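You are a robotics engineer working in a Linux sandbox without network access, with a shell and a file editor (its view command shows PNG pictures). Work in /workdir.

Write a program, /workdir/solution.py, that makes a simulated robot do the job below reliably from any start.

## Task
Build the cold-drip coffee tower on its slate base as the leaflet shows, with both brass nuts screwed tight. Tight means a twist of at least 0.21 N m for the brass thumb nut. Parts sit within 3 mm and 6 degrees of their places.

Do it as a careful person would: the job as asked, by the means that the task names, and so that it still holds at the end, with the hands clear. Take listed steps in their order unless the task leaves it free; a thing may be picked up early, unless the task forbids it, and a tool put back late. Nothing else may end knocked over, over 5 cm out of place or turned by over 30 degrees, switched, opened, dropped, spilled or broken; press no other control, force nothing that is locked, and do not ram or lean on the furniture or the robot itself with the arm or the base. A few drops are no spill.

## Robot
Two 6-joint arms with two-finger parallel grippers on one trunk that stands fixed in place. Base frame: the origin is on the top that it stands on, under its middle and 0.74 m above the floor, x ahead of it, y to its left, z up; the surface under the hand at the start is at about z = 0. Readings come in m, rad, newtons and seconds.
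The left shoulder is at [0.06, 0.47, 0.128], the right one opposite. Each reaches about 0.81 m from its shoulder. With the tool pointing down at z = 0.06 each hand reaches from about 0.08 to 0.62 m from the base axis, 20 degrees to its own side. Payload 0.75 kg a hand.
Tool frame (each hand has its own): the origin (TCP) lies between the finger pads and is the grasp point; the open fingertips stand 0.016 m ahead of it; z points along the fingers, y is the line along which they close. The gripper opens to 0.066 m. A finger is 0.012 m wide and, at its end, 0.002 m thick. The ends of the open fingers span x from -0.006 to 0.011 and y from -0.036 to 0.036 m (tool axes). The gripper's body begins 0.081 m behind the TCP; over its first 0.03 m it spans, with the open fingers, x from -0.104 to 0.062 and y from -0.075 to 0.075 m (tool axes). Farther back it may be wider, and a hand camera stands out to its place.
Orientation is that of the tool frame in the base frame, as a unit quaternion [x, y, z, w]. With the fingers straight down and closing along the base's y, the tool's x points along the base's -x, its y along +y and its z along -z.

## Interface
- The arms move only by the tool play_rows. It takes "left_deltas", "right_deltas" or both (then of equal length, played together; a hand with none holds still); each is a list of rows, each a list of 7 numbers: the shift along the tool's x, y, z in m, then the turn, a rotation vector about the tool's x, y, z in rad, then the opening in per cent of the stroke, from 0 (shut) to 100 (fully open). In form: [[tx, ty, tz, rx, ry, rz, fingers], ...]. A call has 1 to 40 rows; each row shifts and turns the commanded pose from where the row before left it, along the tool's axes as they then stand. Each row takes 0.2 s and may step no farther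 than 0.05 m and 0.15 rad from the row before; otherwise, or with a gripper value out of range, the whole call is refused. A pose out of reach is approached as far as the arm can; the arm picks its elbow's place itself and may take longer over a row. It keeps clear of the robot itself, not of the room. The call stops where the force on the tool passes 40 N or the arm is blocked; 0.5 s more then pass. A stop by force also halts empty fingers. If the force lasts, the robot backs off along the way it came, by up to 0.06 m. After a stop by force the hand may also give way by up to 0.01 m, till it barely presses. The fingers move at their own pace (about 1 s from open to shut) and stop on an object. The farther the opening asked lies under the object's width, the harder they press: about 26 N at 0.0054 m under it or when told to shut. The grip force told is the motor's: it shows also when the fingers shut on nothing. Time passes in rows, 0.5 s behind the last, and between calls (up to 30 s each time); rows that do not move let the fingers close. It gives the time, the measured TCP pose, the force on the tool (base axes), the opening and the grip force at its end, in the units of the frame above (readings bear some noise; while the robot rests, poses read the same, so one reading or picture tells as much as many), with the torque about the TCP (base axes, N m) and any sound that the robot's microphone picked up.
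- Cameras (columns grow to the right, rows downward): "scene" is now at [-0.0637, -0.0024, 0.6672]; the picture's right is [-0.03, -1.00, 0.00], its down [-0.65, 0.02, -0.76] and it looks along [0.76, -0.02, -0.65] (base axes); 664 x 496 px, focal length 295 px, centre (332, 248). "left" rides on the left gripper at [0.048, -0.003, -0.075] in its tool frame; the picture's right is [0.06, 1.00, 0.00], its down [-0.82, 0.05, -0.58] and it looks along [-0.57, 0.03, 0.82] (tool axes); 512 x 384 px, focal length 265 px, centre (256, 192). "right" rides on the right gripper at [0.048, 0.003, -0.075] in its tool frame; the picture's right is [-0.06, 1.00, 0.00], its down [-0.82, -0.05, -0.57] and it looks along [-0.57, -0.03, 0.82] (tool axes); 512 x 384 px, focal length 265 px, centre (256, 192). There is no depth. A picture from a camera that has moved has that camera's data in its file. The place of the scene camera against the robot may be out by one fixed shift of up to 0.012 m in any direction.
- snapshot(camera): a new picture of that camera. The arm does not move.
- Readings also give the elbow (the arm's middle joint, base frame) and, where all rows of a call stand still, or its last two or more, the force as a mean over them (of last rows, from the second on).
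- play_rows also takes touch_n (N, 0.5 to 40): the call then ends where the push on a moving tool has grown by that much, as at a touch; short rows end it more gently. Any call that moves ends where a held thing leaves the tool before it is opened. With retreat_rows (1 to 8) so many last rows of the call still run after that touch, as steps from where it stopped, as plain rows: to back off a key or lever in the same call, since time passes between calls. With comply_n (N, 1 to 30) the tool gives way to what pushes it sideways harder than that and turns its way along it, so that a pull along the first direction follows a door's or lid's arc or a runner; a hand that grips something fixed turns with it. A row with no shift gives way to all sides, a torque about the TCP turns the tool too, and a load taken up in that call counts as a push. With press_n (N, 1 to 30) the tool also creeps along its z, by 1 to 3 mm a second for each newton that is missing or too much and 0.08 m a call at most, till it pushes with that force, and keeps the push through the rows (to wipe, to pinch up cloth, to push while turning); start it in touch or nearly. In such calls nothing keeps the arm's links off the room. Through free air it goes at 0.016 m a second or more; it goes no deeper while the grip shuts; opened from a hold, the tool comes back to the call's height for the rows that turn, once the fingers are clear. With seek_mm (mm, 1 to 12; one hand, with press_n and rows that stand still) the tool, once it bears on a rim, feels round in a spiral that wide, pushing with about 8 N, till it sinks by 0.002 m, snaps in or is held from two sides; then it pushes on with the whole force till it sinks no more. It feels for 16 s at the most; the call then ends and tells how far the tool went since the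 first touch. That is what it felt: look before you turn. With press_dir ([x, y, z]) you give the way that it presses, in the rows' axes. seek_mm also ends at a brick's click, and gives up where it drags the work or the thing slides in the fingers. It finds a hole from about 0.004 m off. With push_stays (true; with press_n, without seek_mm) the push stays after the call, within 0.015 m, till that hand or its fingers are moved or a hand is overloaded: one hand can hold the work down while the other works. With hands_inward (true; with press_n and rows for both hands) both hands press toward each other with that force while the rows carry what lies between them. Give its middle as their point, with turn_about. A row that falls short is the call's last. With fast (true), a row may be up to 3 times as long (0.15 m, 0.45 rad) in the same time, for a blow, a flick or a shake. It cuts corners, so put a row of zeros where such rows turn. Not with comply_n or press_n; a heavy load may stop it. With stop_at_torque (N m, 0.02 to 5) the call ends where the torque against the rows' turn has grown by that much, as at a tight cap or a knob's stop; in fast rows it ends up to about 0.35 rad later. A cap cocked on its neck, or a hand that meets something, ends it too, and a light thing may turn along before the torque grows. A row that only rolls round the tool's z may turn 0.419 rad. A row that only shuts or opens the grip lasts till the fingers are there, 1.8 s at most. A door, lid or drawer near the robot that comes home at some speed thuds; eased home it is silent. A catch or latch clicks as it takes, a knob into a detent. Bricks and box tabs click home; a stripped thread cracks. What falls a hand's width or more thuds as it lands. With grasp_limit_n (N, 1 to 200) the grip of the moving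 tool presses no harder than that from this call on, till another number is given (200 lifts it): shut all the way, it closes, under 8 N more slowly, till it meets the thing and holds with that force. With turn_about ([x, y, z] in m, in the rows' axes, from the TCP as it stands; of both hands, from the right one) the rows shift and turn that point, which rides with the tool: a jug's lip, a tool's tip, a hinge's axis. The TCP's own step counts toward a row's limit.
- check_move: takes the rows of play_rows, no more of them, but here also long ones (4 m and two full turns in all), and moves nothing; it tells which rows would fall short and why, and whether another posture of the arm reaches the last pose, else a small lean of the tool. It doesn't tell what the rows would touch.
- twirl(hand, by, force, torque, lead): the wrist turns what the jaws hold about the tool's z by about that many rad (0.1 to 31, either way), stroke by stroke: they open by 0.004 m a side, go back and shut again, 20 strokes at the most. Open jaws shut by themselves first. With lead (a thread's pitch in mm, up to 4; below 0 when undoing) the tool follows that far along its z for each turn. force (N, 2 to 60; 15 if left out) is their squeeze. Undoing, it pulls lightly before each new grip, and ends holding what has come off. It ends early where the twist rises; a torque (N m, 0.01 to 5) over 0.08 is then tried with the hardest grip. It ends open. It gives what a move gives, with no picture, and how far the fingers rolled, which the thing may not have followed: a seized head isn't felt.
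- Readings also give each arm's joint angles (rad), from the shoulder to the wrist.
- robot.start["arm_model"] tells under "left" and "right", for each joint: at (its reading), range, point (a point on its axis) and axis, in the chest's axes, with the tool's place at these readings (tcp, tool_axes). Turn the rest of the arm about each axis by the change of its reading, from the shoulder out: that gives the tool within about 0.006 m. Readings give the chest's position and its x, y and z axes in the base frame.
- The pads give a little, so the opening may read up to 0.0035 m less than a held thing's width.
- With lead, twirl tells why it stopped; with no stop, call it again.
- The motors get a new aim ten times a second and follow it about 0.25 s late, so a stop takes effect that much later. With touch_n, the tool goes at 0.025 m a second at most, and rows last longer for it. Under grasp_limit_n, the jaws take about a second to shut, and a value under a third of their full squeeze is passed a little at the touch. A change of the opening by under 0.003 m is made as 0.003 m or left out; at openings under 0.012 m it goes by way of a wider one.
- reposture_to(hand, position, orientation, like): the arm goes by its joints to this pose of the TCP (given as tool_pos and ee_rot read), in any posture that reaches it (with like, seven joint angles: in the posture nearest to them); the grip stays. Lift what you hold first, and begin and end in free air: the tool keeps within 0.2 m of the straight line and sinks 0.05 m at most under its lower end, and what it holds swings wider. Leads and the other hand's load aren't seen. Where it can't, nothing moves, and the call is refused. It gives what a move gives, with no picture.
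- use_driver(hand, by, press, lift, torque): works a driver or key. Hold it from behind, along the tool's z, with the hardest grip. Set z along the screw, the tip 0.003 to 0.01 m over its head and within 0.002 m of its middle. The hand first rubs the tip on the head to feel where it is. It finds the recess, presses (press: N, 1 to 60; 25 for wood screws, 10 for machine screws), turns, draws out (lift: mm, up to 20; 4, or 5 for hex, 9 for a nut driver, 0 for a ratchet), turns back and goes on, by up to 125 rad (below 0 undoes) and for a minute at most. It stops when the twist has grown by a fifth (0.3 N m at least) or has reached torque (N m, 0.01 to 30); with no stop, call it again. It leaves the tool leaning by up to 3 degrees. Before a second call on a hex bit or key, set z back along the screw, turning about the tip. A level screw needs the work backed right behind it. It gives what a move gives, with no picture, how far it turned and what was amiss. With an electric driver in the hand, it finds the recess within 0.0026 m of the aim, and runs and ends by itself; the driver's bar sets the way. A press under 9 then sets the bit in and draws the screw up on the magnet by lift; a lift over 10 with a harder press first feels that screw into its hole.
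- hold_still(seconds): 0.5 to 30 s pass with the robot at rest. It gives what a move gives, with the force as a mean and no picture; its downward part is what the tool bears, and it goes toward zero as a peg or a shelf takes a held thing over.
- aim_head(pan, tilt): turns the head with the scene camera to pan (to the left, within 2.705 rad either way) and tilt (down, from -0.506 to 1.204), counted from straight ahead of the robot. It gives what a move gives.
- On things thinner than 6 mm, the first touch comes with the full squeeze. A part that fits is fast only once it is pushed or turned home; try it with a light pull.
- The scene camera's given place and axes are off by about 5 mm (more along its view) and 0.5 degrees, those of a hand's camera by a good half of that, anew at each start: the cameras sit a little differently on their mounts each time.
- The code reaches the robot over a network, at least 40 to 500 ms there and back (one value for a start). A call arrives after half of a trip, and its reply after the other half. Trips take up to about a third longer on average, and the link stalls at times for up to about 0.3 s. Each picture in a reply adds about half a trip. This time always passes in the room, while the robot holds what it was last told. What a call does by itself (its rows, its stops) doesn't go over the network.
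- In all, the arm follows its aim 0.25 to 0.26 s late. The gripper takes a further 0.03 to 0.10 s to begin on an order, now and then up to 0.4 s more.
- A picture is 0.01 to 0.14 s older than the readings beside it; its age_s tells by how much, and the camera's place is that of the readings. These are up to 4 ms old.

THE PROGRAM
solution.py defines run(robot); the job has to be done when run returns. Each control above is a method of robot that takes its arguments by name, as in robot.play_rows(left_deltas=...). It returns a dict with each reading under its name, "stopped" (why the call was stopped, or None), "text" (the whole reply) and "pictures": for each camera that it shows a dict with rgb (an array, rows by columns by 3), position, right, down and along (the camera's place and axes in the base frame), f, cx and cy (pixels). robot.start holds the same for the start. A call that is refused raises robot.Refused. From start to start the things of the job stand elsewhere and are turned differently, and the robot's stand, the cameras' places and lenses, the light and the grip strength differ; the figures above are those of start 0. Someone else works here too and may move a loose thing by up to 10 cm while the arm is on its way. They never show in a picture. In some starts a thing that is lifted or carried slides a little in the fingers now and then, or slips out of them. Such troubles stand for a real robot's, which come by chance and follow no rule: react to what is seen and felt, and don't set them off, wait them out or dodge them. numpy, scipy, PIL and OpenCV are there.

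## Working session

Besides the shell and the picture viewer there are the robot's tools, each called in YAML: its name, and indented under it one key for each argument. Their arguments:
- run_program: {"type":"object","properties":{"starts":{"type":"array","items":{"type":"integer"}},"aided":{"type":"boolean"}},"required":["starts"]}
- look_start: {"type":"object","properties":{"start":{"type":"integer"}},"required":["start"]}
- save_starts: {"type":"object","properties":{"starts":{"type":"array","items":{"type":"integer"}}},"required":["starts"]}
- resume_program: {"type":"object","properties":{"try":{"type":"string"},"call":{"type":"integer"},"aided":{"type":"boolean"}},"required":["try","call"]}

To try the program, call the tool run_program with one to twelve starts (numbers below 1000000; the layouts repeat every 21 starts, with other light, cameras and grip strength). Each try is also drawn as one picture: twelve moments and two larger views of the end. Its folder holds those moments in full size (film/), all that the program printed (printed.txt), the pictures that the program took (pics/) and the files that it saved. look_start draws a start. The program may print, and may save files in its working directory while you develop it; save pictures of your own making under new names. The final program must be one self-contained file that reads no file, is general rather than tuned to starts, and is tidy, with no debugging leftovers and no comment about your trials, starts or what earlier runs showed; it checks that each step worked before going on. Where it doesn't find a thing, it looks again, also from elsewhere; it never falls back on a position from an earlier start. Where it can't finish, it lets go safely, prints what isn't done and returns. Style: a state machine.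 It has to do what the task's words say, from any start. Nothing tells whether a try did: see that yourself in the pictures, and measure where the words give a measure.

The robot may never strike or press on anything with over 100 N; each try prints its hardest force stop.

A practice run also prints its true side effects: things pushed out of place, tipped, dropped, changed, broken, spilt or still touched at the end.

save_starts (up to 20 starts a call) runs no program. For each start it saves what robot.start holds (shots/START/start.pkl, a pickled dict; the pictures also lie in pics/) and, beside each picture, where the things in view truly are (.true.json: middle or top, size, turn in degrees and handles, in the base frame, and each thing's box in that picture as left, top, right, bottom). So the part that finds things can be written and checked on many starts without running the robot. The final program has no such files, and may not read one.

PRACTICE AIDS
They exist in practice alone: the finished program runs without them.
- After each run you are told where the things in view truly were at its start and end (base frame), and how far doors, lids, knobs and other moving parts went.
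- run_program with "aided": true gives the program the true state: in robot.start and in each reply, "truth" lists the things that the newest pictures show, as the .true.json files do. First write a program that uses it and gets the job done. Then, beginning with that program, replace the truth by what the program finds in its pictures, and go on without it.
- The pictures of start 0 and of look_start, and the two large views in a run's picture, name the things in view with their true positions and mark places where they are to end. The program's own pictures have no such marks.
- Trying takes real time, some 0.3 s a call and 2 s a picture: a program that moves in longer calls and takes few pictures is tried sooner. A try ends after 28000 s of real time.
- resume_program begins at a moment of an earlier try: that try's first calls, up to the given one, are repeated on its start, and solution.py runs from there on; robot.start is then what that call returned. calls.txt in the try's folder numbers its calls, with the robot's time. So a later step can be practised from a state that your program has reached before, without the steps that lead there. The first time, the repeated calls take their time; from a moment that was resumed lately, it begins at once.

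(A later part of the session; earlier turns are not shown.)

```bash
cd /workdir && cat src/25_things.py src/27_kinds.py src/30_fitting.py
```

```text
# ---------------------------------------------------------------- the hand and the things (mm)

def finger(side):
    """One finger in the tool's frame with the jaws shut."""
    near_tip, far_tip, outer_tip = (8.3, 0, 15.8), (-1.5, 0, 15.9), (8.3, 1.55, 15.8)
    far_inner, near_outer = (-18.2, 4.67, -30), (15.3, 18, -20)
    corners = [near_tip, far_tip, outer_tip, (-1.5, 1.55, 15.9), far_inner, near_outer, (-14.4, 18, -20),
               (19, 5, -38), (19, 24, -38), (-26.9, 7, -55), (-26.9, 24, -55), (19, 7, -55), (19, 24, -55)]
    lines = [(near_tip, far_tip), (far_tip, far_inner), (outer_tip, near_outer)]
    flip = np.array([1, side, 1])
    return Solid([Block(corners * flip, lines * flip), box(*(((-22, 7, -75), (25, 25, -36)) * flip))], halo=1.2 * MM)


def shelf(boss, middle, ends):
    cap, neck = np.linspace(-np.pi / 2, np.pi / 2, 17), np.arcsin(16 / boss)
    bulge = np.linspace(neck, np.pi - neck, 19)
    half = np.vstack([np.column_stack([POST_X + 16 * np.cos(cap), 16 * np.sin(cap)]),
                      np.column_stack([np.cos(bulge), np.sin(bulge)]) * boss])
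    holes = [Turned([(r, 0.3), (r, 9.7)], (x, 0)) for x, r in ((0, middle), (-POST_X, ends), (POST_X, ends))]
    return Solid([Slab(np.vstack([half, -half]), 0.3, 9.7)], holes)


def ring_seat(x, y, outer, top):
    return Turned([(outer - 4, 8), (outer, 8), (outer, top), (outer - 4, top), (outer - 4, 8)], (x, y))


def turned(*profile):
    return Solid([Turned(profile)])


FINGERS = {side: finger(side) for side in (1, -1)}
GRIPPER = Solid([box((-25, -72, -100), (25, 72, -71)), box((-26, -26, -222), (26, 26, -100)),
                 box((-104, -23, -134), (-26, 23, -90)), box((38, -13, -92), (62, 13, -72))])

POST_X = 65.0
BASE = Solid([Slab(rectangle(94.8, 59.7), 1.7, 26.3)],
             [Turned([(28.7, 21), (28.7, 26.3)])]
             + [Slab(rectangle(7.4, 7.4, (x, 0)), 6, 26.3) for x in (-POST_X, POST_X)])
FRAME_BOARD = Solid([Slab(rectangle(139.6, 129.5), 0, 7.8)]
                    + [Slab(rectangle(half, 3.8, centre), 7.8, 15.6) for half, centre in
                       ((72.5, (52, 42)), (72.5, (52, -42)), (40, (-81, -5)), (40, (-81, -65)))])
GLASS_BOARD = Solid([Slab(rectangle(139.6, 129.5), 0, 8)]
                    + [ring_seat(*seat) for seat in
                       ((-98, -5, 22, 28), (0, -5, 25.1, 40.8), (98, -5, 16.9, 37), (0, 85, 28.7, 40.7),
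                        (98, 85, 14.1, 21.2), (-98, -90, 21.3, 16), (98, -90, 22, 14.6))])
LEAFLET = Solid([Block([(x, y, z) for x in (-210, 210) for y, z in ((-97, 0), (97, 0), (97, 2), (46, 265))],
                       [((-210, 46, 265), (210, 46, 265)), ((-210, 97, 2), (210, 97, 2))]
                       + [((x, 97, 2), (x, -60, 2)) for x in (-210, 210)])])

POST = Solid([Slab(rectangle(6.9, 6.9), -18, 0), Slab(rectangle(9.95, 9.95), 0, 99.8),
              Turned([(7.4, 99.8), (7.4, 179.8), (3.6, 179.8), (3.6, 202), (2, 204)])])
WIDE_SHELF = shelf(33, 25.2, 8.6)
NARROW_SHELF = shelf(23, 13.2, 5)
CARAFE = turned((25.9, 0), (27.9, 2), (27.9, 41), (26.2, 48.5), (21.8, 56.4), (21.8, 62.7), (19.3, 62.7), (19.3, 4))
FUNNEL = turned((8, 0), (17, 12), (17, 17.3), (26.1, 17.3), (26.1, 29.6), (22, 29.6), (3, 8))
BEAKER = turned((20, 0), (23.5, 5.5), (23.5, 33), (28.8, 33), (28.8, 45.5), (21.7, 45.5), (21.7, 4))
SIEVE = turned((16.8, 0), (20.2, 5.1), (20.2, 30.7), (24.8, 30.7), (24.8, 39.7), (17.8, 39.7), (17.8, 4))
SPREADER = turned((14.4, 0), (16.5, 2.7), (16.5, 7.5), (21.9, 7.5), (21.9, 10), (7.4, 11.3), (7.4, 24))
NUT = turned((4.5, 13), (4.5, 0), (7.6, 0), (7.6, 6), (13.9, 6), (13.9, 16.9), (1, 18.7))
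DRIPPER = turned((1.8, 0), (3.3, 10.5), (9.3, 12.6), (12.1, 18), (12.1, 28.3), (17.7, 28.3), (17.7, 43.9),
                 (10.8, 43.9), (10.8, 30))
GLOBE = turned((7.3, 0), (9, 2.1), (9, 11.8), (20.3, 14.9), (27, 25.2), (27.7, 34.2), (27.7, 43.1), (26.4, 51.8),
               (21.3, 61), (21.3, 68), (18.5, 68), (18.5, 20))
STOPPER = turned((15, 0), (17.5, 3), (17.5, 7), (21.9, 7), (21.9, 10), (7.4, 11.7), (7.4, 24.3))


# ---------------------------------------------------------------- kinds of parts and how to hold them

PAD = np.array([3.0, 0.0, 8.0]) * MM


@dataclass(eq=False)
class Hold:
    local: np.ndarray  # the tool in the part's frame
    width: float
    cost: float = 0.0


def holds(x, low, high, width, leans, cost=0.0):
    """Holds across a band between two heights (mm), with the fingertips kept above the lower one."""
    found = []
    for lean in np.array(leans) * DEG:
        height = max((low + high) / 2, low + 2 + 8 * np.cos(lean) + 5.3 * abs(np.sin(lean)))
        awkward = (max(0, abs(lean) - 35 * DEG) / (45 * DEG)) ** 2
        found += [Hold(frame((x * MM, 0, height * MM), tool_axes(0, lean, roll)) @ frame(-PAD), width * MM,
                       cost + awkward) for roll in (0, np.pi)]
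    return found


def round_holds(low, high, width, cost=0.0):
    return holds(0, low, high, width, (0, 12, 24, 33, 42, 50, 57, 65, 75, 90, 105, 120, 135, 150), cost)


@dataclass(eq=False)
class Kind:
    name: str
    solid: Solid
    holds: list = ()
    sink: float = 0.0  # how far it goes down into or over what takes it
    folds: int = 24  # in how many turns about its z it looks the same; 24 stands for round

    @property
    def turns(self):
        return [frame(axes=rot_z(k * 2 * np.pi / self.folds)) for k in range(self.folds)]


KINDS = {kind.name: kind for kind in (
    Kind("base", BASE, folds=2),
    Kind("frame board", FRAME_BOARD, folds=1),
    Kind("glassware board", GLASS_BOARD, folds=1),
    Kind("leaflet", LEAFLET, folds=1),
    Kind("post", POST, holds(0, 70, 90, 19.6, (58, 66, 75, 85, 95, 110)), 19 * MM, 4),
    Kind("wide shelf", WIDE_SHELF, holds(-60, -4, 10, 32, (25, 35, 45, 55))
         + holds(43, -0.5, 10, 32, (10, 20, 30), 0.5), 104 * MM, 2),
    Kind("narrow shelf", NARROW_SHELF, holds(-58, -4, 10, 32, (10, 25, 35, 45, 55), 0.3)
         + holds(-35, -0.5, 10, 32, (0, 12, 25, 35, 45)), 24 * MM, 2),
    Kind("carafe", CARAFE, round_holds(22, 41, 55.8) + round_holds(53, 63, 43.6, 1.5), 6 * MM),
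    Kind("funnel", FUNNEL, round_holds(15, 29.6, 52.2), 18 * MM),
    Kind("beaker", BEAKER, round_holds(33, 45.5, 57.6), 33 * MM),
    Kind("sieve", SIEVE, round_holds(30.7, 39.7, 49.6), 31 * MM),
    Kind("spreader", SPREADER, round_holds(11.5, 24, 14.8) + round_holds(1, 16, 43.8, 3), 8 * MM),
    Kind("nut", NUT, round_holds(3, 19, 27.8), 14 * MM),
    Kind("dripper", DRIPPER, round_holds(29, 43.9, 35.4), 29 * MM),
    Kind("globe", GLOBE, round_holds(28, 46, 55.4), 12 * MM),
    Kind("stopper", STOPPER, round_holds(11.7, 24.3, 14.8) + round_holds(1, 16, 43.8, 3), 7 * MM))}


# ---------------------------------------------------------------- edges in pictures

class View:
    """One picture, prepared for finding edges. Solids are given to it in the camera's frame."""
    TONES = np.array([[0.33, 0.34, 0.33], [1.3, -1.3, 0], [0.55, 0.55, -1.1]], np.float32)
    CLEAR_EDGE = 0.025

    def __init__(self, picture, camera):
        self.rgb, self.camera, self.screens = picture["rgb"], camera, []
        self.focal = picture["f"]
        self.centre = np.array([picture["cx"], picture["cy"]]) - 0.5
        self.size = np.array(self.rgb.shape[1::-1])
        smooth = cv2.GaussianBlur(self.rgb.astype(np.float32), (0, 0), 0.7)
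        self.light = cv2.GaussianBlur(smooth.mean(2), (0, 0), 4) + 25
        self.slopes = [cv2.Sobel(smooth @ self.TONES.T, cv2.CV_32F, dx, 1 - dx, scale=1 / 8) for dx in (1, 0)]

    def project(self, points):
        return points[..., :2] / np.maximum(points[..., 2:], 1e-3) * self.focal + self.centre

    def ray(self, pixels):
        flat = (np.asarray(pixels, float) - self.centre) / self.focal
        return unit(np.concatenate([flat, np.ones_like(flat[..., :1])], axis=-1))

    def contains(self, points, border=3):
        pixels = self.project(points)
        return (points[:, 2] > 0.015) & (pixels > border).all(1) & (pixels < self.size - 1 - border).all(1)

    @staticmethod
    def squareness(gx, gy, nx, ny):
        across = np.sqrt(np.square(gx * nx + gy * ny).sum(2))
        along = np.sqrt(np.square(gx * ny - gy * nx).sum(2))
        return np.maximum(across - 0.7 * along, 0)

    def edge_strength(self, pixels, normals):
        """How clearly an edge runs square to the normals at these pixels (samples by places)."""
        grid = pixels.astype(np.float32)
        gx, gy = (cv2.remap(slope, grid, None, cv2.INTER_LINEAR) for slope in self.slopes)
        nx, ny = (normals[:, k, None, None].astype(np.float32) for k in (0, 1))
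        light = cv2.remap(self.light, grid, None, cv2.INTER_LINEAR, borderMode=cv2.BORDER_REPLICATE)
        return self.squareness(gx, gy, nx, ny) / light.mean(1, keepdims=True)

    @cached_property
    def edge_maps(self):
        """For eight directions of the normal, how clear an edge lies near each pixel."""
        maps = []
        for angle in np.arange(8, dtype=np.float32) * np.float32(np.pi / 8):
            strength = np.square(self.squareness(*self.slopes, np.cos(angle), np.sin(angle)) / self.light)
            clear = cv2.dilate(strength / (strength + self.CLEAR_EDGE ** 2), np.ones((3, 3), np.uint8))
            maps.append((cv2.GaussianBlur(clear, (0, 0), 1) * 255).astype(np.uint8))
        return np.pad(maps, ((0, 0), (SLIDE_LIMIT, SLIDE_LIMIT), (SLIDE_LIMIT, SLIDE_LIMIT)))

    def best_slide(self, pixels, normals, lengths, reach):
        """The shift, up to reach pixels, that lays most of these edge samples on edges, and that share."""
        reach = int(min(reach, SLIDE_LIMIT))
        corners = np.round(np.clip(pixels, 0, self.size - 1)).astype(int) + SLIDE_LIMIT - reach
        directions = np.round(np.arctan2(normals[:, 1], normals[:, 0]) / (np.pi / 8)).astype(int) % 8
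        side = 2 * reach + 1
        scores = np.zeros((side, side), np.float32)
        for (col, row), direction, length in zip(corners, directions, lengths.astype(np.float32)):
            scores += self.edge_maps[direction, row:row + side, col:col + side] * length
        span = np.square(np.arange(-reach, reach + 1) / reach)
        scores = (scores + 1) * (1 - 0.05 * np.add.outer(span, span))
        row, col = np.unravel_index(scores.argmax(), scores.shape)
        return np.array([col, row]) - reach, scores[row, col] / 255 / (lengths.sum() + 10)


SLIDE_LIMIT = 48


def unhidden(points, screens):
    """Indices of the points (camera's frame) that none of the screens (solid, pose) stands before."""
    keep = np.arange(len(points))
    for solid, pose in screens:
        back = inverse(pose)
        keep = keep[~solid.hides(carry(back, points[keep]), back[:3, 3], solid.halo)]
    return keep


class Trace:
    """The edges of a solid that show in a view."""

    def __init__(self, view, solid, pose, screens=()):
        self.view = view
        eye = inverse(pose)[:3, 3]
        edges, border = solid.outline(eye)
        points = carry(pose, edges[:, :3])
        keep = np.flatnonzero(view.contains(points))
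        keep = keep[~solid.hides(edges[keep, :3], eye)]
        keep = keep[unhidden(points[keep], screens)]
        self.edges, self.border = edges[keep], border[keep]
        self.place(pose)

    def place(self, pose):
        self.points = carry(pose, self.edges[:, :3])
        self.pixels = self.view.project(self.points)
        reach = self.edges[:, 3:6] @ pose[:3, :3].T * self.edges[:, 12:]
        run = self.view.project(self.points + reach) - self.pixels
        self.lengths = np.minimum(np.linalg.norm(run, axis=1), 8) * np.where(self.border, 1, 0.6)
        self.normals = unit(run)[:, ::-1] * (1, -1)

    def peaks(self, reach):
        """Offsets and weights of the edges found along each sample's normal."""
        steps = np.arange(-reach - 1, reach + 2, dtype=float)
        if not len(self.edges):
            return np.zeros((0, len(steps) - 2)), np.zeros((0, len(steps) - 2))
        places = self.pixels[:, None] + self.normals[:, None] * steps[:, None]
        strength = self.view.edge_strength(places, self.normals)
        before, here, after = strength[:, :-2], strength[:, 1:-1], strength[:, 2:]
        peak = (here > before) & (here >= after)
        offsets = steps[1:-1] + np.where(peak, 0.5 * (after - before) / (2 * here - before - after + 1e-9), 0)
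        return offsets, peak * here ** 2 / (here ** 2 + View.CLEAR_EDGE ** 2)

    def gearing(self):
        """Pixels along the normal for each unit of shift and turn in the camera's frame."""
        depth = self.points[:, 2:]
        push = np.column_stack([self.normals, -(self.normals * self.points[:, :2] / depth).sum(1)])
        push *= self.view.focal / depth
        return np.hstack([push, np.cross(self.points, push)])

    @property
    def length(self):
        return float(self.lengths.sum())

    @cached_property
    def support(self):
        """The share of the traced length that has an edge on it."""
        offsets, weights = self.peaks(2)
        found = (weights * np.exp(-0.5 * (offsets / 1.1) ** 2)).max(1, initial=0)
        return float(found @ self.lengths / (self.length + 5))
```

```bash
cd /workdir && cat src/35_scene.py src/40_arm.py
```

```text
# ---------------------------------------------------------------- the scene: a Kalman filter over a tree of frames

def spread(shift, tilt):
    """Standard deviations of six unknowns from millimetres and degrees (one value or three each)."""
    return np.r_[np.ones(3) * shift * MM, np.ones(3) * tilt * DEG]


def adjoint(axes, origin):
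    """Takes a shift and a turn about origin, given in these axes, to a twist about the outer origin."""
    matrix = np.zeros((6, 6))
    matrix[:3, :3] = matrix[3:, 3:] = axes
    matrix[:3, 3:] = np.cross(origin, axes.T).T
    return matrix


class Body:
    """A frame that hangs on a parent. With a slot, six unknowns shift and turn it in the parent's axes."""

    def __init__(self, parent=None, local=None, solid=None):
        self.parent, self.solid, self.slot = parent, solid, None
        self.local = np.eye(4) if local is None else local

    @property
    def outer(self):
        return np.eye(4) if self.parent is None else self.parent.pose

    @property
    def pose(self):
        return self.outer @ self.local

    @property
    def centre(self):
        return carry(self.pose, self.solid.centre)

    def lineage(self):
        return [self] + (self.parent.lineage() if self.parent else [])

    def twists(self):
        return adjoint(self.outer[:3, :3], self.pose[:3, 3])

    def correct(self, step):
        self.local = nudged(self.local, step)


class Linkage(Body):
    """An arm's joints. Its unknowns (local) are what the true angles have over the read ones."""

    def __init__(self, parent):
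        super().__init__(parent, np.zeros(6))
        self.angles = np.zeros(6)

    def frames(self, angles):
        outer = self.outer
        return [outer @ link for link in link_frames(angles + self.local)]

    @property
    def pose(self):
        return self.frames(self.angles)[-1]

    def twists(self):
        return joint_twists(self.frames(self.angles))

    def correct(self, step):
        self.local = self.local + step


class Scene:
    """All bodies with unknowns and their joint covariance; pictures pull them into place."""
    SHARP = 0.7

    def __init__(self):
        self.bodies = []
        self.covariance = np.zeros((0, 0))

    def add(self, body, doubt):
        body.slot = np.arange(6) + len(self.covariance)
        self.bodies.append(body)
        self.covariance = np.pad(self.covariance, (0, 6))
        self.loosen(body, doubt)
        return body

    def loosen(self, body, doubt):
        self.covariance[body.slot, body.slot] += np.square(doubt)

    def put(self, body, parent, pose, doubt):
        """Hangs a body on a parent at this pose and forgets what was known about it."""
        body.parent = parent
        body.local = inverse(body.outer) @ pose
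        self.covariance[body.slot] = 0
        self.covariance[:, body.slot] = 0
        self.loosen(body, doubt)

    def memory(self):
        return [(body.parent, body.local) for body in self.bodies], self.covariance.copy()

    def recall(self, memory):
        for body, (parent, local) in zip(self.bodies, memory[0]):
            body.parent, body.local = parent, local
        self.covariance = memory[1].copy()

    @staticmethod
    def traces(views, bodies, others=()):
        """For each view and body, the edges that show past the view's screens and all the other bodies."""
        poses = {body: body.pose for body in (*bodies, *others)}
        found = {}
        for view in views:
            back = inverse(view.camera.pose)
            placed = {body: back @ pose for body, pose in poses.items()}
            centres = np.array([carry(pose, body.solid.centre) for body, pose in placed.items()])
            ranges, radii = np.linalg.norm(centres, axis=1), np.array([body.solid.radius for body in placed])
            widths = np.where(radii < ranges, np.arcsin(np.minimum(radii / ranges, 1)), np.pi)
            for k, body in enumerate(bodies):
                apart = np.arccos(np.clip(unit(centres) @ unit(centres[k]), -1, 1))
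                before = (apart < widths + widths[k]) & (ranges - radii < ranges[k] + radii[k])
                screens = [(other.solid, pose) for (other, pose), near in zip(placed.items(), before)
                           if near and other is not body]
                found[view, body] = Trace(view, body.solid, placed[body], view.screens + screens)
        return found

    def gearing(self, traces):
        """The unknowns that move the traces, and the pixels that each moves each sample by."""
        chains = {(view, body): [(link, 1) for link in body.lineage()] + [(link, -1) for link in view.camera.lineage()]
                  for view, body in traces}
        used = {link for chain in chains.values() for link, _ in chain}
        twists = {link: link.twists() for link in self.bodies if link in used}
        backs = {view: inverse(view.camera.pose) for view in {view for view, _ in traces}}
        rows = []
        for (view, body), trace in traces.items():
            motion = np.zeros((6, len(self.covariance)))
            for link, sign in chains[view, body]:
                if link in twists:
                    motion[:, link.slot] += sign * twists[link]
            rows.append(trace.gearing() @ (adjoint(backs[view][:3, :3], backs[view][:3, 3]) @ motion))
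        active = np.concatenate([link.slot for link in twists])
        return active, np.vstack(rows)[:, active]

    def correct(self, step):
        for body in self.bodies:
            if step[body.slot].any():
                body.correct(step[body.slot])

    def fit(self, views, bodies, others=(), slide=0, rolls=(0,), reaches=(7, 4, 2)):
        """Lays the bodies' edges on the pictures' and returns the traces.

        With slide, each picture is first searched that many pixels round, at these rolls.
        """
        total = np.zeros(len(self.covariance))
        for reach in (0,) * bool(slide) + tuple(reaches):
            traces = self.traces(views, bodies, others)
            active, gearing = self.gearing(traces)
            prior = self.covariance[np.ix_(active, active)]
            lengths = np.concatenate([trace.lengths for trace in traces.values()])
            if reach:
                offsets, weights = map(np.vstack, zip(*(trace.peaks(reach + 2) for trace in traces.values())))
                doubt = np.sqrt(((gearing @ prior) * gearing).sum(1).clip(0) + self.SHARP ** 2)
                blurs = [np.minimum(doubt, blur) for blur in np.geomspace(reach / 2, max(reach / 5, self.SHARP), 5)]
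            else:
                offsets, weights, blurs = self.slid(views, traces, slide, rolls)[:, None], 1.0, [lengths * 0 + 3]
            change = np.zeros(len(active))
            for blur in blurs:
                miss = (offsets - (gearing @ change)[:, None]) / blur[:, None] * bool(reach)
                belief = weights * np.exp(-0.5 * miss ** 2)
                sure = belief.sum(1)
                targets = (belief * offsets).sum(1) / (sure + 1e-9) + gearing @ total[active]
                weighted = gearing.T * (sure / (sure + 0.2) * lengths / 10 / blur ** 2)
                information = weighted @ gearing
                system = np.eye(len(active)) + information @ prior
                pull = np.linalg.solve(system, weighted @ targets)
                change = prior @ pull - total[active]
            step = self.covariance[:, active] @ pull - total
            self.correct(step)
            total += step
        gained = self.covariance[:, active] @ np.linalg.solve(system, information) @ self.covariance[active]
        self.covariance -= (gained + gained.T) / 2
        for (view, body), trace in traces.items():
            trace.place(inverse(view.camera.pose) @ body.pose)
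        return traces

    @staticmethod
    def slid(views, traces, reach, rolls):
        """Each sample's move along its normal under the best roll and shift of its whole picture."""
        moves = []
        for view in views:
            own = [trace for (seen_in, _), trace in traces.items() if seen_in is view]
            pixels, normals = np.vstack([t.pixels for t in own]), np.vstack([t.normals for t in own])
            lengths = np.concatenate([t.lengths for t in own])
            middle = lengths @ pixels / (lengths.sum() + 1e-9)
            options = []
            for roll in rolls:
                spin = rot_z(roll * DEG)[:2, :2]
                rolled = (pixels - middle) @ spin + middle
                shift, score = view.best_slide(rolled, normals @ spin, lengths, reach)
                options.append((score, ((rolled + shift - pixels) * normals).sum(1)))
            moves.append(max(options, key=lambda option: option[0])[1])
        return np.concatenate(moves)


# ---------------------------------------------------------------- one arm

class Setback(Exception):
    """A step did not go as planned."""


def camera_pose(picture):
    left, _, right = np.linalg.svd(np.column_stack([picture["right"], picture["down"], picture["along"]]))
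    return frame(picture["position"], left @ right)


class Arm:
    """Moves one hand in true coordinates. The scene learns how these differ from the readings.

    Friction leaves each joint short of its command, so commands lead by that much in the way it moves.
    """
    DRAG = np.array([2.5, 12.5, 6.0, 3.0, 3.0, 3.0]) / 1000
    EASE = np.array([2.0, 1.0, 2.0, 8.0, 8.0, 8.0]) / 1000

    def __init__(self, robot, side, scene):
        self.robot, self.side, self.scene = robot, side, scene
        self.shoulder = scene.add(Body(None, frame(SHOULDERS[side])), spread(5, (0.4, 0.4, 0)))
        self.joints = scene.add(Linkage(self.shoulder), np.array([1.0, 0.6, 0.6, 3.5, 2.5, 3.5]) * DEG)
        self.tool = scene.add(Body(self.joints, solid=GRIPPER), spread(0, 0))
        self.fingers = {side: Body(self.tool, solid=solid) for side, solid in FINGERS.items()}
        self.read(robot.start)
        mount = inverse(self.pose) @ camera_pose(robot.start["pictures"][side])
        self.camera = scene.add(Body(self.tool, mount), spread(2.5, 0.25))
        self.grasp = scene.add(Body(self.tool, frame(PAD)), spread(0, 0))
        self.load = None
        self.lead = np.zeros(6)
        self.opening = FULL_OPEN

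    def read(self, reply):
        self.reply = reply
        angles = np.delete(reply[self.side + "_joint angles"], 2) * JOINT_SIGNS[self.side]
        frames = link_frames(angles)
        twists, point = joint_twists(frames), frames[-1][:3, 3]
        gearing = twists[:3] + np.cross(twists[3:].T, point).T
        miss = reply[self.side + "_tool_pos"] - SHOULDERS[self.side] - point
        self.joints.angles = angles + gearing.T @ np.linalg.solve(gearing @ gearing.T + 0.01 * np.eye(3), miss)
        self.width = reply[self.side + "_gripper_width"]
        for side, body in self.fingers.items():
            body.local = frame((0, side * self.width / 2, 0))

    @property
    def angles(self):
        return self.joints.angles

    @property
    def pose(self):
        return self.tool.pose

    def pose_at(self, angles):
        return self.joints.frames(angles)[-1] @ self.tool.local

    def solve(self, pose, spare=-0.03):
        """The joint readings that go with a true tool pose, or None without that much room to the limits."""
        angles = joint_angles(inverse(self.shoulder.local) @ pose @ inverse(self.tool.local))
        if angles is None:
            return None
        angles = angles - self.joints.local
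        return angles if (angles > JOINT_LOW + spare).all() and (angles < JOINT_HIGH - spare).all() else None

    def straight(self, start, end, step):
        """Joint readings along a straight line, without its start; None where it leaves the arm's reach."""
        change = step_between(start, end)
        count = max(1, int(np.ceil(max(norm(change[:3]), 0.2 * norm(change[3:])) / step)))
        path = [self.solve(nudged(start, change * (k + 1) / count)) for k in range(count)]
        return None if any(angles is None for angles in path) else path

    def play(self, rows, **options):
        """Plays rows and tells whether they all ran."""
        for first in range(0, len(rows), 40):
            self.read(self.robot.play_rows(**{self.side + "_deltas": rows[first:first + 40]}, **options))
            if self.reply["stopped"] or "out of reach" in self.reply["text"]:
                return False
        return True

    def rows_between(self, start, end):
        before, after = link_frames(start)[-1], link_frames(end)[-1]
        change = inverse(before) @ after
        shift, spin = change[:3, 3], turn_vector(change[:3, :3])
        if norm(shift) > 0.048 or norm(spin) > 0.145:
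            middle = (start + end) / 2
            return self.rows_between(start, middle) + self.rows_between(middle, end)
        return [[*map(float, shift), *map(float, spin), float(100 * self.opening / FULL_OPEN)]]

    def command(self, commands, **options):
        """Takes the command through these joint angles and lets the arm come to rest."""
        commands = [self.angles + self.lead, *commands, commands[-1]]
        done = self.play([row for pair in zip(commands, commands[1:]) for row in self.rows_between(*pair)], **options)
        self.lead = (commands[-1] - self.angles) * done
        return done

    def follow(self, path, **options):
        """Goes through joint readings in free air, one row each if they are close enough."""
        commands, last, lead = [], self.angles, np.clip(self.lead, -self.DRAG, self.DRAG)
        for angles in path:
            moving = np.abs(angles - last) * LEVERS > 0.5 * MM
            lead = np.where(moving, self.DRAG * np.sign(angles - last), lead)
            last = np.where(moving, angles, last)
            commands.append(last + lead)
        done = self.command(commands, **options)
        self.lead = lead * done
        return done

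    def glide(self, pose, step=12 * MM, **options):
        path = self.straight(self.pose, pose, step)
        if path is None:
            raise Setback("a straight move leaves the arm's reach")
        return self.follow(path, **options)

    def nudge(self, miss, point, down=0.0):
        """One small move of a point that rides with the tool. The wrist does most, as its steps are finest."""
        twists = self.joints.twists()
        gearing = np.vstack([twists[:3] + np.cross(twists[3:].T, point).T, twists[3:]])
        eased = gearing.T * np.square(self.EASE)[:, None]
        change = eased @ np.linalg.solve(gearing @ eased + np.diag(spread((0.2, 0.2, 0.5), 0.3) ** 2), miss)
        change += np.linalg.solve(gearing.T @ gearing + 1e-6 * np.eye(6), -down * gearing[2])
        way = np.sign(change) * (np.abs(change) * LEVERS > 0.15 * MM)
        slack = way * np.maximum(0, 0.6 * self.DRAG - way * self.lead)
        return self.command([self.angles + self.lead + change + slack])

    def miss(self, pose, tip):
        """The step that would bring a point in the tool's frame to where it lies with the tool at that pose."""
        return step_between(self.pose @ frame(tip), pose @ frame(tip))

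    def settle(self, pose, tip=(0, 0, 0), within=0.7 * MM):
        for _ in range(7):
            miss = self.miss(pose, tip)
            if norm(miss[:2]) < within and abs(miss[2]) < within + 0.6 * MM and norm(miss[3:]) < 1.2 * DEG:
                break
            self.nudge(0.7 * miss, carry(self.pose, tip))

    def grip(self, opening, **options):
        """Moves the jaws, after taking any push off the arm."""
        eased = self.angles + np.clip(self.lead, -self.DRAG / 2, self.DRAG / 2)
        if (np.abs(self.lead) > 1.1 * self.DRAG).any():
            self.command([eased])
        self.opening = min(opening, FULL_OPEN)
        self.command([self.angles + self.lead] * 2, **options)

    def view(self):
        """A new picture. The hand's small stray from its calibration is unknown again."""
        reply = self.robot.snapshot(camera=self.side)
        self.scene.put(self.tool, self.joints, self.joints.pose, spread(0.35, 0.08))
        return View(reply["pictures"][self.side], self.camera)
```

```bash
cd /workdir && cat src/45_planning.py src/60_skills.py
```

```text
# ---------------------------------------------------------------- planning

LOOK_BACK = 70 * MM
HOVER = 7 * MM


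def backed(pose, distance=LOOK_BACK):
    return pose @ frame((0, 0, -distance))


def ajar(width):
    return min(width + 14 * MM, FULL_OPEN)


def stride(a, b):
    return norm((a - b) * LEVERS)


def strain(angles):
    """Grows as the wrist or the elbow comes straight and as joints near their limits."""
    spare = np.minimum(angles - JOINT_LOW, JOINT_HIGH - angles)
    return float(np.exp(-spare / (0.1, 0.05, 0.2, 0.3, 0.2, 0.1)).sum() + 0.1 * angles[3] ** 2)


class Room:
    """How much room an arm, with its jaws that far open and perhaps a load, has among some things."""
    FAR = 30 * MM

    def __init__(self, arm, things, opening, load=None):
        self.arm = arm
        self.things = [(thing.solid, inverse(thing.pose)) for thing in things]
        self.centres = np.array([thing.centre for thing in things])
        self.radii = np.array([thing.solid.radius for thing in things])
        groups = [(GRIPPER.skin(13 * MM), 7 * MM)]
        for side, solid in FINGERS.items():
            tips, roots = solid.skin(3 * MM), solid.skin(8 * MM)
            groups += [(points + (0, side * opening / 2, 0), margin) for points, margin in
                       ((tips[tips[:, 2] > -10 * MM], 0), (roots[roots[:, 2] < -10 * MM], 2 * MM))]
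        if load:
            groups.append((carry(load[1], load[0].skin(7 * MM)), 0))
        self.points = np.vstack([points for points, _ in groups])
        self.margins = np.concatenate([np.full(len(points), margin) for points, margin in groups] + [[45 * MM] * 12])

    def gaps(self, angles):
        """The gap to the table and to each thing."""
        frames = self.arm.joints.frames(angles)
        points = np.vstack([carry(frames[5], self.points), np.linspace(frames[2][:3, 3], frames[3][:3, 3], 12)])
        near = cdist(self.centres, points) - self.margins < self.radii[:, None] + self.FAR
        return np.array([(points[:, 2] - self.margins).min()]
                        + [(solid.distance(carry(back, points[close])) - self.margins[close]).min()
                           for (solid, back), close in zip(self.things, near) if close.any()])

    def crowding(self, pose):
        gaps = self.gaps(self.arm.solve(pose))
        return 3 * np.exp(-gaps / (3 * MM)).sum() + 0.3 * np.exp(-gaps / (10 * MM)).sum() if gaps.min() > 0 else np.inf

    def route(self, goal):
        """Joint readings from here to the goal: up by the shoulder as little as will do, over and down."""
        start = self.arm.angles
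        ends = [(angles, min(self.gaps(angles).min(), self.FAR)) for angles in (start, goal)]
        raises = (0, 0.1, 0.2, 0.35, 0.5, 0.75)

        @cache
        def leg(a, b, roomy):
            path = np.linspace(a, b, int(stride(np.array(a), b) / (12 * MM)) + 2)[1:]
            for angles in path[np.argsort(np.arange(len(path)) % 5)]:
                needed = min(roomy, *(min(gap, 0.6 * gap) - 1 * MM + 0.1 * stride(angles, end) for end, gap in ends))
                if self.gaps(angles).min() < needed:
                    return None
            return [*path[:-1][1::2], path[-1]]

        def raised(angles, by):
            return tuple(np.maximum(angles - (0, by, 0, 0, 0, 0), np.minimum(angles, JOINT_LOW)))

        for roomy in (25 * MM, 12 * MM, 3 * MM):
            for first, last in sorted(product(raises, raises), key=sum):
                stops = [tuple(start), raised(start, first), raised(goal, last), tuple(goal)]
                legs = [(a, b, roomy) for a, b in zip(stops, stops[1:]) if a != b]
                if all(leg(*ends_of_leg) for ends_of_leg in legs[::2] + legs[1::2]):
                    return [angles for ends_of_leg in legs for angles in leg(*ends_of_leg)] or [goal]
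        raise Setback("no free way for the arm")


class Visit:
    """A tool pose with the stages (pose, room) on the way to it and from it."""

    def __init__(self, arm, hold, pose, stages):
        self.arm, self.hold, self.pose, self.stages = arm, hold, pose, stages
        self.strain = 0.0
        for pose, _ in stages:
            angles = arm.solve(pose, spare=0)
            self.strain = np.inf if angles is None else max(self.strain, strain(angles))
            if angles is None:
                break

    @cached_property
    def cost(self):
        path = [self.arm.solve(pose) for pose, _ in self.stages]
        if np.ptp(path, axis=0).max() > 1.5:
            return np.inf
        return self.strain + max(room().crowding(pose) for pose, room in self.stages)


def cheapest(visits, limit=np.inf):
    best = None
    for visit in sorted(visits, key=lambda visit: visit.strain):
        if visit.strain < limit and visit.cost < limit:
            best, limit = visit, visit.cost
    return best


class Planner:
    """Finds ways for one arm to take a part and to put it somewhere."""

    def __init__(self, arm, part, things):
        self.arm, self.part = arm, part
        self.others = [thing for thing in things if thing is not part]

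    def rooms(self, hold, things):
        """Makers of the room with open jaws among these things, and of the room with the part in the hand."""
        load = self.part.solid, inverse(hold.local)
        return (cache(lambda: Room(self.arm, things, ajar(hold.width))),
                cache(lambda: Room(self.arm, self.others, hold.width, load)))

    def takings(self, hold):
        empty, laden = self.rooms(hold, self.others + [self.part])
        for turned_by in self.part.kind.turns:
            pose = self.part.pose @ turned_by @ hold.local
            if pose[2, 2] < 0.1 and abs(pose[2, 1]) < 0.45:
                yield Visit(self.arm, hold, pose, [(pose, empty), (backed(pose, 20 * MM), empty), (backed(pose), empty),
                                                   (shifted(pose, UP * LIFT), laden)])

    def puttings(self, hold, place):
        empty, laden = self.rooms(hold, self.others)
        for turned_by in self.part.kind.turns:
            pose = place @ turned_by @ hold.local
            hover = shifted(pose, UP * (self.part.kind.sink + HOVER))
            yield Visit(self.arm, hold, pose, [(hover, laden), (pose, empty), (backed(hover), laden), (backed(pose), empty),
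                                               (shifted(pose, UP * self.part.kind.sink / 2), empty)])

    def transfer(self, place, limit=np.inf):
        """The cost, the taking and the putting of the best way under the limit, or None."""
        best = None
        for hold in sorted(self.part.kind.holds, key=lambda hold: hold.cost):
            taking = cheapest(self.takings(hold), limit - hold.cost)
            putting = taking and cheapest(self.puttings(hold, place), limit - hold.cost - taking.cost)
            if putting:
                limit = hold.cost + taking.cost + putting.cost
                best = limit, taking, putting
        return best


LIFT = 50 * MM


class Thing(Body):
    def __init__(self, kind, pose=None):
        super().__init__(None, pose, kind.solid)
        self.kind = kind


# The leaflet's steps: what goes where in the base's frame (mm).
STEPS = [("post", POST_X, 26.4), ("post", -POST_X, 26.4), ("carafe", 0, 21), ("funnel", 0, 66.4), ("wide shelf", 0, 126.4),
         ("beaker", 0, 103.2), ("sieve", 0, 118.0), ("spreader", 0, 150.2), ("narrow shelf", 0, 206.4),
         ("nut", POST_X, 216.4), ("nut", -POST_X, 216.4), ("dripper", 0, 188.1), ("globe", 0, 220), ("stopper", 0, 281)]


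# ---------------------------------------------------------------- skills

def polar(side, bearing, radius, height, lean, roll):
    """A tool pose given from a shoulder, angles in degrees."""
    point = SHOULDERS[side] * (1, 1, 0) + compass(bearing * DEG) * radius + UP * height
    return frame(point, tool_axes(bearing * DEG, lean * DEG, roll * DEG))


PARKED = {"left": (40, 0.3, 0.32, 0, 0), "right": (-40, 0.3, 0.32, 0, 0)}
SURVEY = {"right": [(25, 0.46, 0.29, 40, -160), (42, 0.38, 0.31, 0, 0), (18, 0.3, 0.32, -5, 0)],
          "left": [(-25, 0.5, 0.29, 40, 160), (-15, 0.34, 0.32, 35, 160), (-50, 0.52, 0.29, 50, 160),
                   (-42, 0.34, 0.32, -5, 0), (-12, 0.3, 0.32, -5, 0)]}


class Bench:
    """The robot and the things on the table."""

    def __init__(self, robot):
        self.robot, self.scene = robot, Scene()
        self.arms = [Arm(robot, side, self.scene) for side in SHOULDERS]
        self.things = []

    def all(self, name):
        return [thing for thing in self.things if thing.kind.name == name]

    @property
    def base(self):
        return self.all("base")[0]

    def room(self, arm):
        load = arm.load and (arm.load.solid, inverse(arm.pose) @ arm.load.pose)
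        return Room(arm, [thing for thing in self.things if thing is not arm.load], max(arm.width, arm.opening), load)

    def travel(self, arm, pose):
        goal = arm.solve(pose)
        if goal is None or not arm.follow(self.room(arm).route(goal)):
            raise Setback("the arm did not get there")

    def park(self, arm):
        pose = polar(arm.side, *PARKED[arm.side])
        if norm(step_between(arm.pose, pose)[:3]) > 50 * MM:
            self.travel(arm, pose)

    def make_way(self, arm):
        for other in self.arms:
            if other is not arm:
                self.park(other)

    def fit(self, arm, view, bodies, **options):
        others = [body for body in (*self.things, *arm.fingers.values()) if body not in bodies]
        return {body: trace for (_, body), trace in self.scene.fit([view], bodies, others, **options).items()}

    def landmarks(self):
        return [thing for thing in self.things if thing.kind.folds < 24 and thing.kind.name != "leaflet"
                and all(thing is not arm.load for arm in self.arms)]

    def calibrate(self, arm):
        self.make_way(arm)
        fingers = list(arm.fingers.values())
        for count, stand in enumerate(SURVEY[arm.side]):
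            self.travel(arm, polar(arm.side, *stand))
            view = arm.view()
            self.fit(arm, view, fingers, slide=20 * (count == 0), reaches=(10, 6, 4, 2))
            self.fit(arm, view, self.landmarks(), slide=(45, 12, 8)[min(count, 2)],
                     rolls=(0,) if count else range(-12, 13, 2), reaches=(12, 7, 4, 2))

    def place_of(self, step):
        return self.base.pose @ frame((step[1] * MM, 0, step[2] * MM))

    def plan(self, part, place):
        best = None
        for arm in self.arms:
            best = Planner(arm, part, self.things).transfer(place, best[0] if best else np.inf) or best
        if not best:
            raise Setback("no way to bring the " + part.kind.name)
        return best[1:]

    def take(self, part, taking):
        arm = taking.arm
        self.make_way(arm)
        arm.opening = FULL_OPEN
        local = inverse(part.pose) @ taking.pose
        self.travel(arm, backed(taking.pose))
        view = arm.view()
        self.scene.loosen(part, spread((3, 3, 1), 1))
        self.fit(arm, view, [t for t in self.landmarks() if t is not part] + list(arm.fingers.values()))
        self.fit(arm, view, [part], slide=12, reaches=(8, 4, 2))
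        arm.glide(backed(part.pose @ local, 30 * MM))
        view = arm.view()
        self.fit(arm, view, [part])
        arm.opening = ajar(taking.hold.width)
        arm.glide(backed(part.pose @ local, 14 * MM), 5 * MM)
        arm.settle(backed(part.pose @ local, 14 * MM), within=1.5 * MM)
        arm.glide(part.pose @ local, 5 * MM)
        arm.settle(part.pose @ local, within=0.8 * MM)
        arm.grip(0, grasp_limit_n=200 if part.kind.folds < 24 else 12)
        if not -5 * MM < arm.width - taking.hold.width < 2 * MM:
            raise Setback("the jaws missed the " + part.kind.name)
        held = inverse(arm.pose) @ part.pose
        held[1, 3] -= carry(held @ local, PAD)[1]
        self.scene.put(arm.grasp, arm.tool, arm.pose @ frame(PAD), spread((1, 0.5, 1), (1.5, 2.5, 1)))
        self.scene.put(part, arm.grasp, arm.pose @ held, spread(0, 0))
        arm.load = part
        arm.glide(shifted(arm.pose, UP * LIFT), 6 * MM)
        self.check_load(arm)

    def check_load(self, arm):
        view = arm.view()
        self.scene.loosen(arm.grasp, spread((1, 0.2, 1), (0.5, 2, 0.5)))
        self.fit(arm, view, [arm.load], reaches=(12, 7, 4, 2))
        self.fit(arm, view, self.landmarks() + list(arm.fingers.values()))

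    def seated(self, arm, place, near):
        """The tool pose, close to a given one, that has the load at its place."""
        held = inverse(arm.pose) @ arm.load.pose
        axes = (inverse(place) @ near @ held)[:3, :3]
        spin = np.arctan2(axes[1, 0] - axes[0, 1], axes[0, 0] + axes[1, 1])
        if arm.load.kind.folds < 24:
            spin -= wrap(spin, 2 * np.pi / arm.load.kind.folds)
        return place @ frame(axes=rot_z(spin)) @ inverse(held)

    def put(self, part, putting, step):
        arm, rise = putting.arm, UP * (part.kind.sink + HOVER)
        self.travel(arm, backed(shifted(self.seated(arm, self.place_of(step), putting.pose), rise)))
        self.check_load(arm)
        arm.glide(shifted(self.seated(arm, self.place_of(step), putting.pose), rise))
        self.check_load(arm)
        goal = self.seated(arm, self.place_of(step), putting.pose)
        self.lower(arm, goal)
        self.scene.loosen(self.base, spread((1, 1, 0), (0, 0, 0.7)))
        arm.grip(ajar(arm.width))
        arm.load = None
        self.scene.put(part, self.base, self.place_of(step), spread(2, 2))
        arm.glide(backed(arm.pose, 25 * MM), 6 * MM)
        arm.opening = FULL_OPEN
        arm.glide(backed(goal))
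        view = arm.view()
        self.fit(arm, view, [t for t in self.landmarks() if t is not part])
        self.fit(arm, view, [part])

    def lower(self, arm, goal):
        part = arm.load
        tip = carry(inverse(arm.pose) @ part.pose, UP * part.solid.corners[:, 2].min())
        arm.settle(shifted(goal, UP * (part.kind.sink + 3 * MM)), tip, 0.6 * MM)
        owed = 0.0
        for _ in range(40):
            miss = arm.miss(goal, tip)
            left = -miss[2]
            if left < 0.5 * MM or owed > 8 * MM:
                break
            down = min(left, 4 * MM)
            arm.nudge(0.5 * miss * (1, 1, 0, 1, 1, 1), carry(arm.pose, tip), down)
            owed = max(0.0, owed + down - left - arm.miss(goal, tip)[2])
        return left
```

```bash
cd /workdir && cat aid.py harness.py main1.py ov.py ed.py build.py t2.py t3.py
```

```text
# truth -> Things (development only)
from sol import *
import json,pickle
def kind_name(n):
    for k in ('stopper','carafe','funnel','beaker','sieve','spreader','nut','dripper','globe','post','leaflet','base','frame board','glassware board'):
        if k in n: return k
    if 'shelf' in n: return n.split()[0]+' shelf'
def true_pose(t):
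    k=kind_name(t['name']); c=np.array(t['centre']); R=rot_z(t['yaw']*DEG)
    if k in ('base','leaflet') or 'board' in k: return frame(c*[1,1,0],R)
    if 'shelf' in k: return frame(c-[0,0,.005],R)
    if k=='post':
        if t['tilt']>45: R=R@rot_x(-np.pi/2)
        return frame(c-R[:,2]*.092,R)
    return frame(c-KINDS[k].solid.centre)
def shot_truth(s):
    T={}
    for c in ('scene','left','right'):
        for t in json.load(open(f'/workdir/shots/{s}/pics/000_{c}.true.json'))['things']: T[t['name'],tuple(t['centre'])]=t
    return list(T.values())
def true_things(T): return [Thing(KINDS[kind_name(t['name'])],true_pose(t)) for t in T if 'yaw' in t and kind_name(t['name'])]
class Fake:
    def __init__(s,st): s.start=st
def desc(v):
    R=v.pose[:3,:3]; q=v.arm.solve(v.pose)
    return '%4.1f b%4d l%3d r%d q3 %.2f q4 %5.2f q5 %.2f'%(v.cost,heading(R[:,2])/DEG,np.arccos(-R[2,2])/DEG,(R[2,0]>1e-6)*1,q[2],q[3],q[4])
# development harness: logs calls, fits and truth
import sys,os,time,traceback
import sol
from aid import *
np.set_printoptions(precision=1,suppress=True,linewidth=200)
class H: f=None; n=0; truth=[]; tag=''; calls=0; t=0; bench=None; last=None
def log(*a):
    if H.f is None: H.f=open('log.txt','w')
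    print('%4d'%H.calls,*a,file=H.f,flush=True)
class Spy:
    def __init__(s,rb): s.rb=rb; s.start=rb.start; s.Refused=rb.Refused; s.rec=[]; H.truth=rb.start.get('truth') or []
    def __getattr__(s,name):
        def call(**k):
            r=getattr(s.rb,name)(**k); H.calls+=1; H.t=r.get('time_s',H.t)
            if r.get('truth') and r.get('pictures'): H.truth=r['truth']
            if r.get('pictures'): H.n+=1
            s.rec.append((name,k,{**r,'pictures':{c:{**p,'rgb':cv2.imencode('.png',p['rgb'])[1]} for c,p in (r.get('pictures') or {}).items()}}))
            ex=[l for l in r['text'].split('\n') if not l.startswith(('left_','right_','time','chest','head','left joints','right joints','truth','taken'))]
            if ex and name!='snapshot': log('  !',name,ex)
            return r
        return call
    def save(s): pickle.dump((s.start,s.rec),open('rec.pkl','wb'))
def things(): 
    t=H.truth; return t['things'] if isinstance(t,dict) else t
def truth_of(b):
    c=[t for t in things() if kind_name(t['name'])==b.kind.name]
    return min(c,key=lambda t:norm(t['centre']-b.centre)) if c else None
def say(b):
    t=truth_of(b); tilt=angle_between(b.pose[:3,2],UP)/DEG
    return '%s tilt %.1f'%(b.kind.name,tilt)+(' err %s ttilt %s'%((b.centre-t['centre'])*1e3,t['tilt']) if t else ' at %s'%(b.centre*1e3))
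def overlay(view,traces):
    if not hasattr(view,'m'): view.m=np.ascontiguousarray((255*(view.rgb/255.)**.7).astype(np.uint8)); view.n=H.n; cv2.putText(view.m,'%d %s'%(H.n,H.tag),(3,14),0,0.5,(255,255,0),1)
    for t in traces:
        for p,b in zip(np.round(t.pixels).astype(int),t.border):
            if 0<=p[0]<view.m.shape[1] and 0<=p[1]<view.m.shape[0]: view.m[p[1],p[0]]=(0,255,0) if b else (255,0,255)
    os.makedirs('o',exist_ok=True); cv2.imwrite('o_%03d.jpg'%view.n,view.m[...,::-1],[1,95,cv2.IMWRITE_JPEG_SAMPLING_FACTOR,0x111111])
def wrap_(cls,name,after=None,before=None):
    f=getattr(cls,name)
    def g(s,*a,**k):
        if before: before(s,*a,**k)
        r=f(s,*a,**k)
        if after: after(s,r,*a,**k)
        return r
    setattr(cls,name,g)
def after_fit(s,r,arm,view,bodies,**k):
    overlay(view,r.values()); main=[b for b in bodies if hasattr(b,'kind') and (len(bodies)<3 or b.kind.name=='base') and r[b].length>20]
    ln=sum(t.length for t in r.values())
    log('fit',H.n,'sup %.2f len %d'%(sum(t.length*t.support for t in r.values())/(ln+1e-9),ln),*['| %.2f %s'%(r[b].support,say(b)) for b in main], *(['grasp',step_between(frame(PAD),arm.grasp.local)/spread(1,1)] if bodies==[arm.load] else []))
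wrap_(Bench,'fit',after_fit)
wrap_(Arm,'grip',lambda s,r,o,**k:log('grip %.1f -> %.1f force %.1f'%(o*1e3,s.width*1e3,s.reply[s.side+'_finger_force'])))
def bn(s,*a): H.last=s.pose
wrap_(Arm,'nudge',lambda s,r,m,p,d=0:log('   nudge %.1f'%(d*1e3),m/spread(1,1),'did',(carry(s.pose@inverse(H.last),p)-p)*1e3,'z %.1f'%(carry(s.pose@inverse(H.last),p)[2]*1e3),'F',np.array(s.reply[s.side+'_force']),'lead',s.lead*1e3),bn)
def aided_things(b):
    for a in b.arms: b.park(a)
def seed(b,T):
    for t in true_things(T):
        if not any(o.kind is t.kind and norm(o.centre-t.centre)<.02 for o in b.things):
            if t.kind.name=='base' and (t.pose[:3,3]-SHOULDERS['right'])@t.pose[:3,0]<0: t.local=t.local@frame(axes=rot_z(np.pi))
            b.things.append(b.scene.add(t,spread((.5,.5,0),(0,0,.4)) if t.kind.folds<24 else spread(1,1)))
def begin(robot):
    b=Bench(robot); H.bench=b; seed(b,things())
    for a in b.arms: b.park(a)
    robot.aim_head(pan=0.12,tilt=0.85); robot.snapshot(camera='scene'); seed(b,things())
    for a in b.arms: b.calibrate(a); log('joints',a.joints.local/DEG)
    return b
def guarded(f):
    def run(robot):
        spy=Spy(robot)
        try: f(spy)
        except Exception: log(traceback.format_exc()); print(traceback.format_exc()[-300:])
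        finally: spy.save()
    return run
import sys; sys.path.insert(0,'/workdir')
from harness import *
@guarded
def run(robot):
    b=begin(robot); done=[]
    for step in STEPS:
        H.tag=step[0]; part=[t for t in b.all(step[0]) if t not in done][0]
        taking,putting=b.plan(part,b.place_of(step)); log('=====',step,taking.arm.side,desc(taking),desc(putting))
        b.take(part,taking); b.put(part,putting,step); done.append(part)
        log('RESULT',step_between(b.place_of(step),part.pose)/spread(1,1),truth_of(part))
import sys,glob,cv2
from sheet import sheet
d=glob.glob('runs/%03d_start%s'%(int(sys.argv[1]),sys.argv[2]))[0]
ims=[cv2.imread(d+'/o_%03d.jpg'%i) for i in eval(sys.argv[3])]
sheet([m[...,::-1] for m in ims if m is not None],cols=int(sys.argv[4]) if len(sys.argv)>4 else 3,scale=float(sys.argv[5]) if len(sys.argv)>5 else 1)
def sub(f,*pairs):
    s=open(f).read()
    for a,b in zip(pairs[::2],pairs[1::2]):
        assert a in s,(f,a); s=s.replace(a,b)
    open(f,'w').write(s)
def between(f,a,b,new):
    s=open(f).read(); i=s.index(a); j=s.index(b,i+1) if b else len(s); open(f,'w').write(s[:i]+new+s[j:])
import glob,sys
src=''.join(open(f).read() for f in sorted(glob.glob('/workdir/src/*.py')))
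open('/workdir/sol.py','w').write(src)
if 'final' in sys.argv: open('/workdir/solution.py','w').write(src)
from aid import *
import time,sys
s=int(sys.argv[1])
st=pickle.load(open(f'shots/{s}/start.pkl','rb')); sc=Scene(); arms=[Arm(Fake(st),h,sc) for h in SHOULDERS]
T=true_things(shot_truth(s)); base=[t for t in T if t.kind.name=='base'][0]; P0={t:t.local for t in T}; TK={}
for x,y in eval(sys.argv[2]):
  for yaw in range(-30,121,15):
    for t in T: t.local=P0[t]
    base.local=frame((x,y,0),rot_z(yaw*DEG)); done=[]; out=[]
    for n,px,pz in STEPS:
        p=[t for t in T if t.kind.name==n and t not in done]
        if not p: continue
        p=p[0]; place=base.pose@frame((px*MM,0,pz*MM)); a=arms[n=='post' or 'shelf' in n]; pl=Planner(a,p,T)
        if n not in ('beaker','spreader','globe','nut'):
            if p not in TK: TK[p]=sorted([(h.cost+v.cost,i,h) for i,h in enumerate(p.kind.holds) if (v:=cheapest(pl.takings(h)))])
            b=np.inf
            for c,_,h in TK[p]:
                v=cheapest(pl.puttings(h,place),b-c) if c<b else None
                if v: b=c+v.cost
            out.append((n[:4],b))
        p.local=place; done.append(p)
    print(s,x,y,'%4d'%yaw,' '.join('%s %.1f'%o for o in out),'= %.1f'%sum(o[1] for o in out),flush=True)
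from aid import *
import time,sys
s=int(sys.argv[1])
st=pickle.load(open(f'shots/{s}/start.pkl','rb')); sc=Scene(); arms=[Arm(Fake(st),h,sc) for h in SHOULDERS]
T=true_things(shot_truth(s)); base=[t for t in T if t.kind.name=='base'][0]; P0={t:t.local for t in T}; TK={}
for x,y in [base.pose[:2,3]]:
  for yaw in [wrap(heading(base.pose[:,0])-np.pi/4,np.pi)/DEG+45]:
    for t in T: t.local=P0[t]
    base.local=frame((x,y,0),rot_z(yaw*DEG)); done=[]; out=[]
    for n,px,pz in STEPS:
        p=[t for t in T if t.kind.name==n and t not in done]
        if not p: continue
        p=p[0]; place=base.pose@frame((px*MM,0,pz*MM)); a=arms[n=='post' or 'shelf' in n]; pl=Planner(a,p,T)
        if n not in ('beaker','spreader','globe','nut'):
            if p not in TK: TK[p]=sorted([(h.cost+v.cost,i,h) for i,h in enumerate(p.kind.holds) if (v:=cheapest(pl.takings(h)))])
            b=np.inf
            for c,_,h in TK[p]:
                v=cheapest(pl.puttings(h,place),b-c) if c<b else None
                if v: b=c+v.cost
            out.append((n[:4],b))
        p.local=place; done.append(p)
    print(s,x,y,'%4d'%yaw,' '.join('%s %.1f'%o for o in out),'= %.1f'%sum(o[1] for o in out),flush=True)
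```

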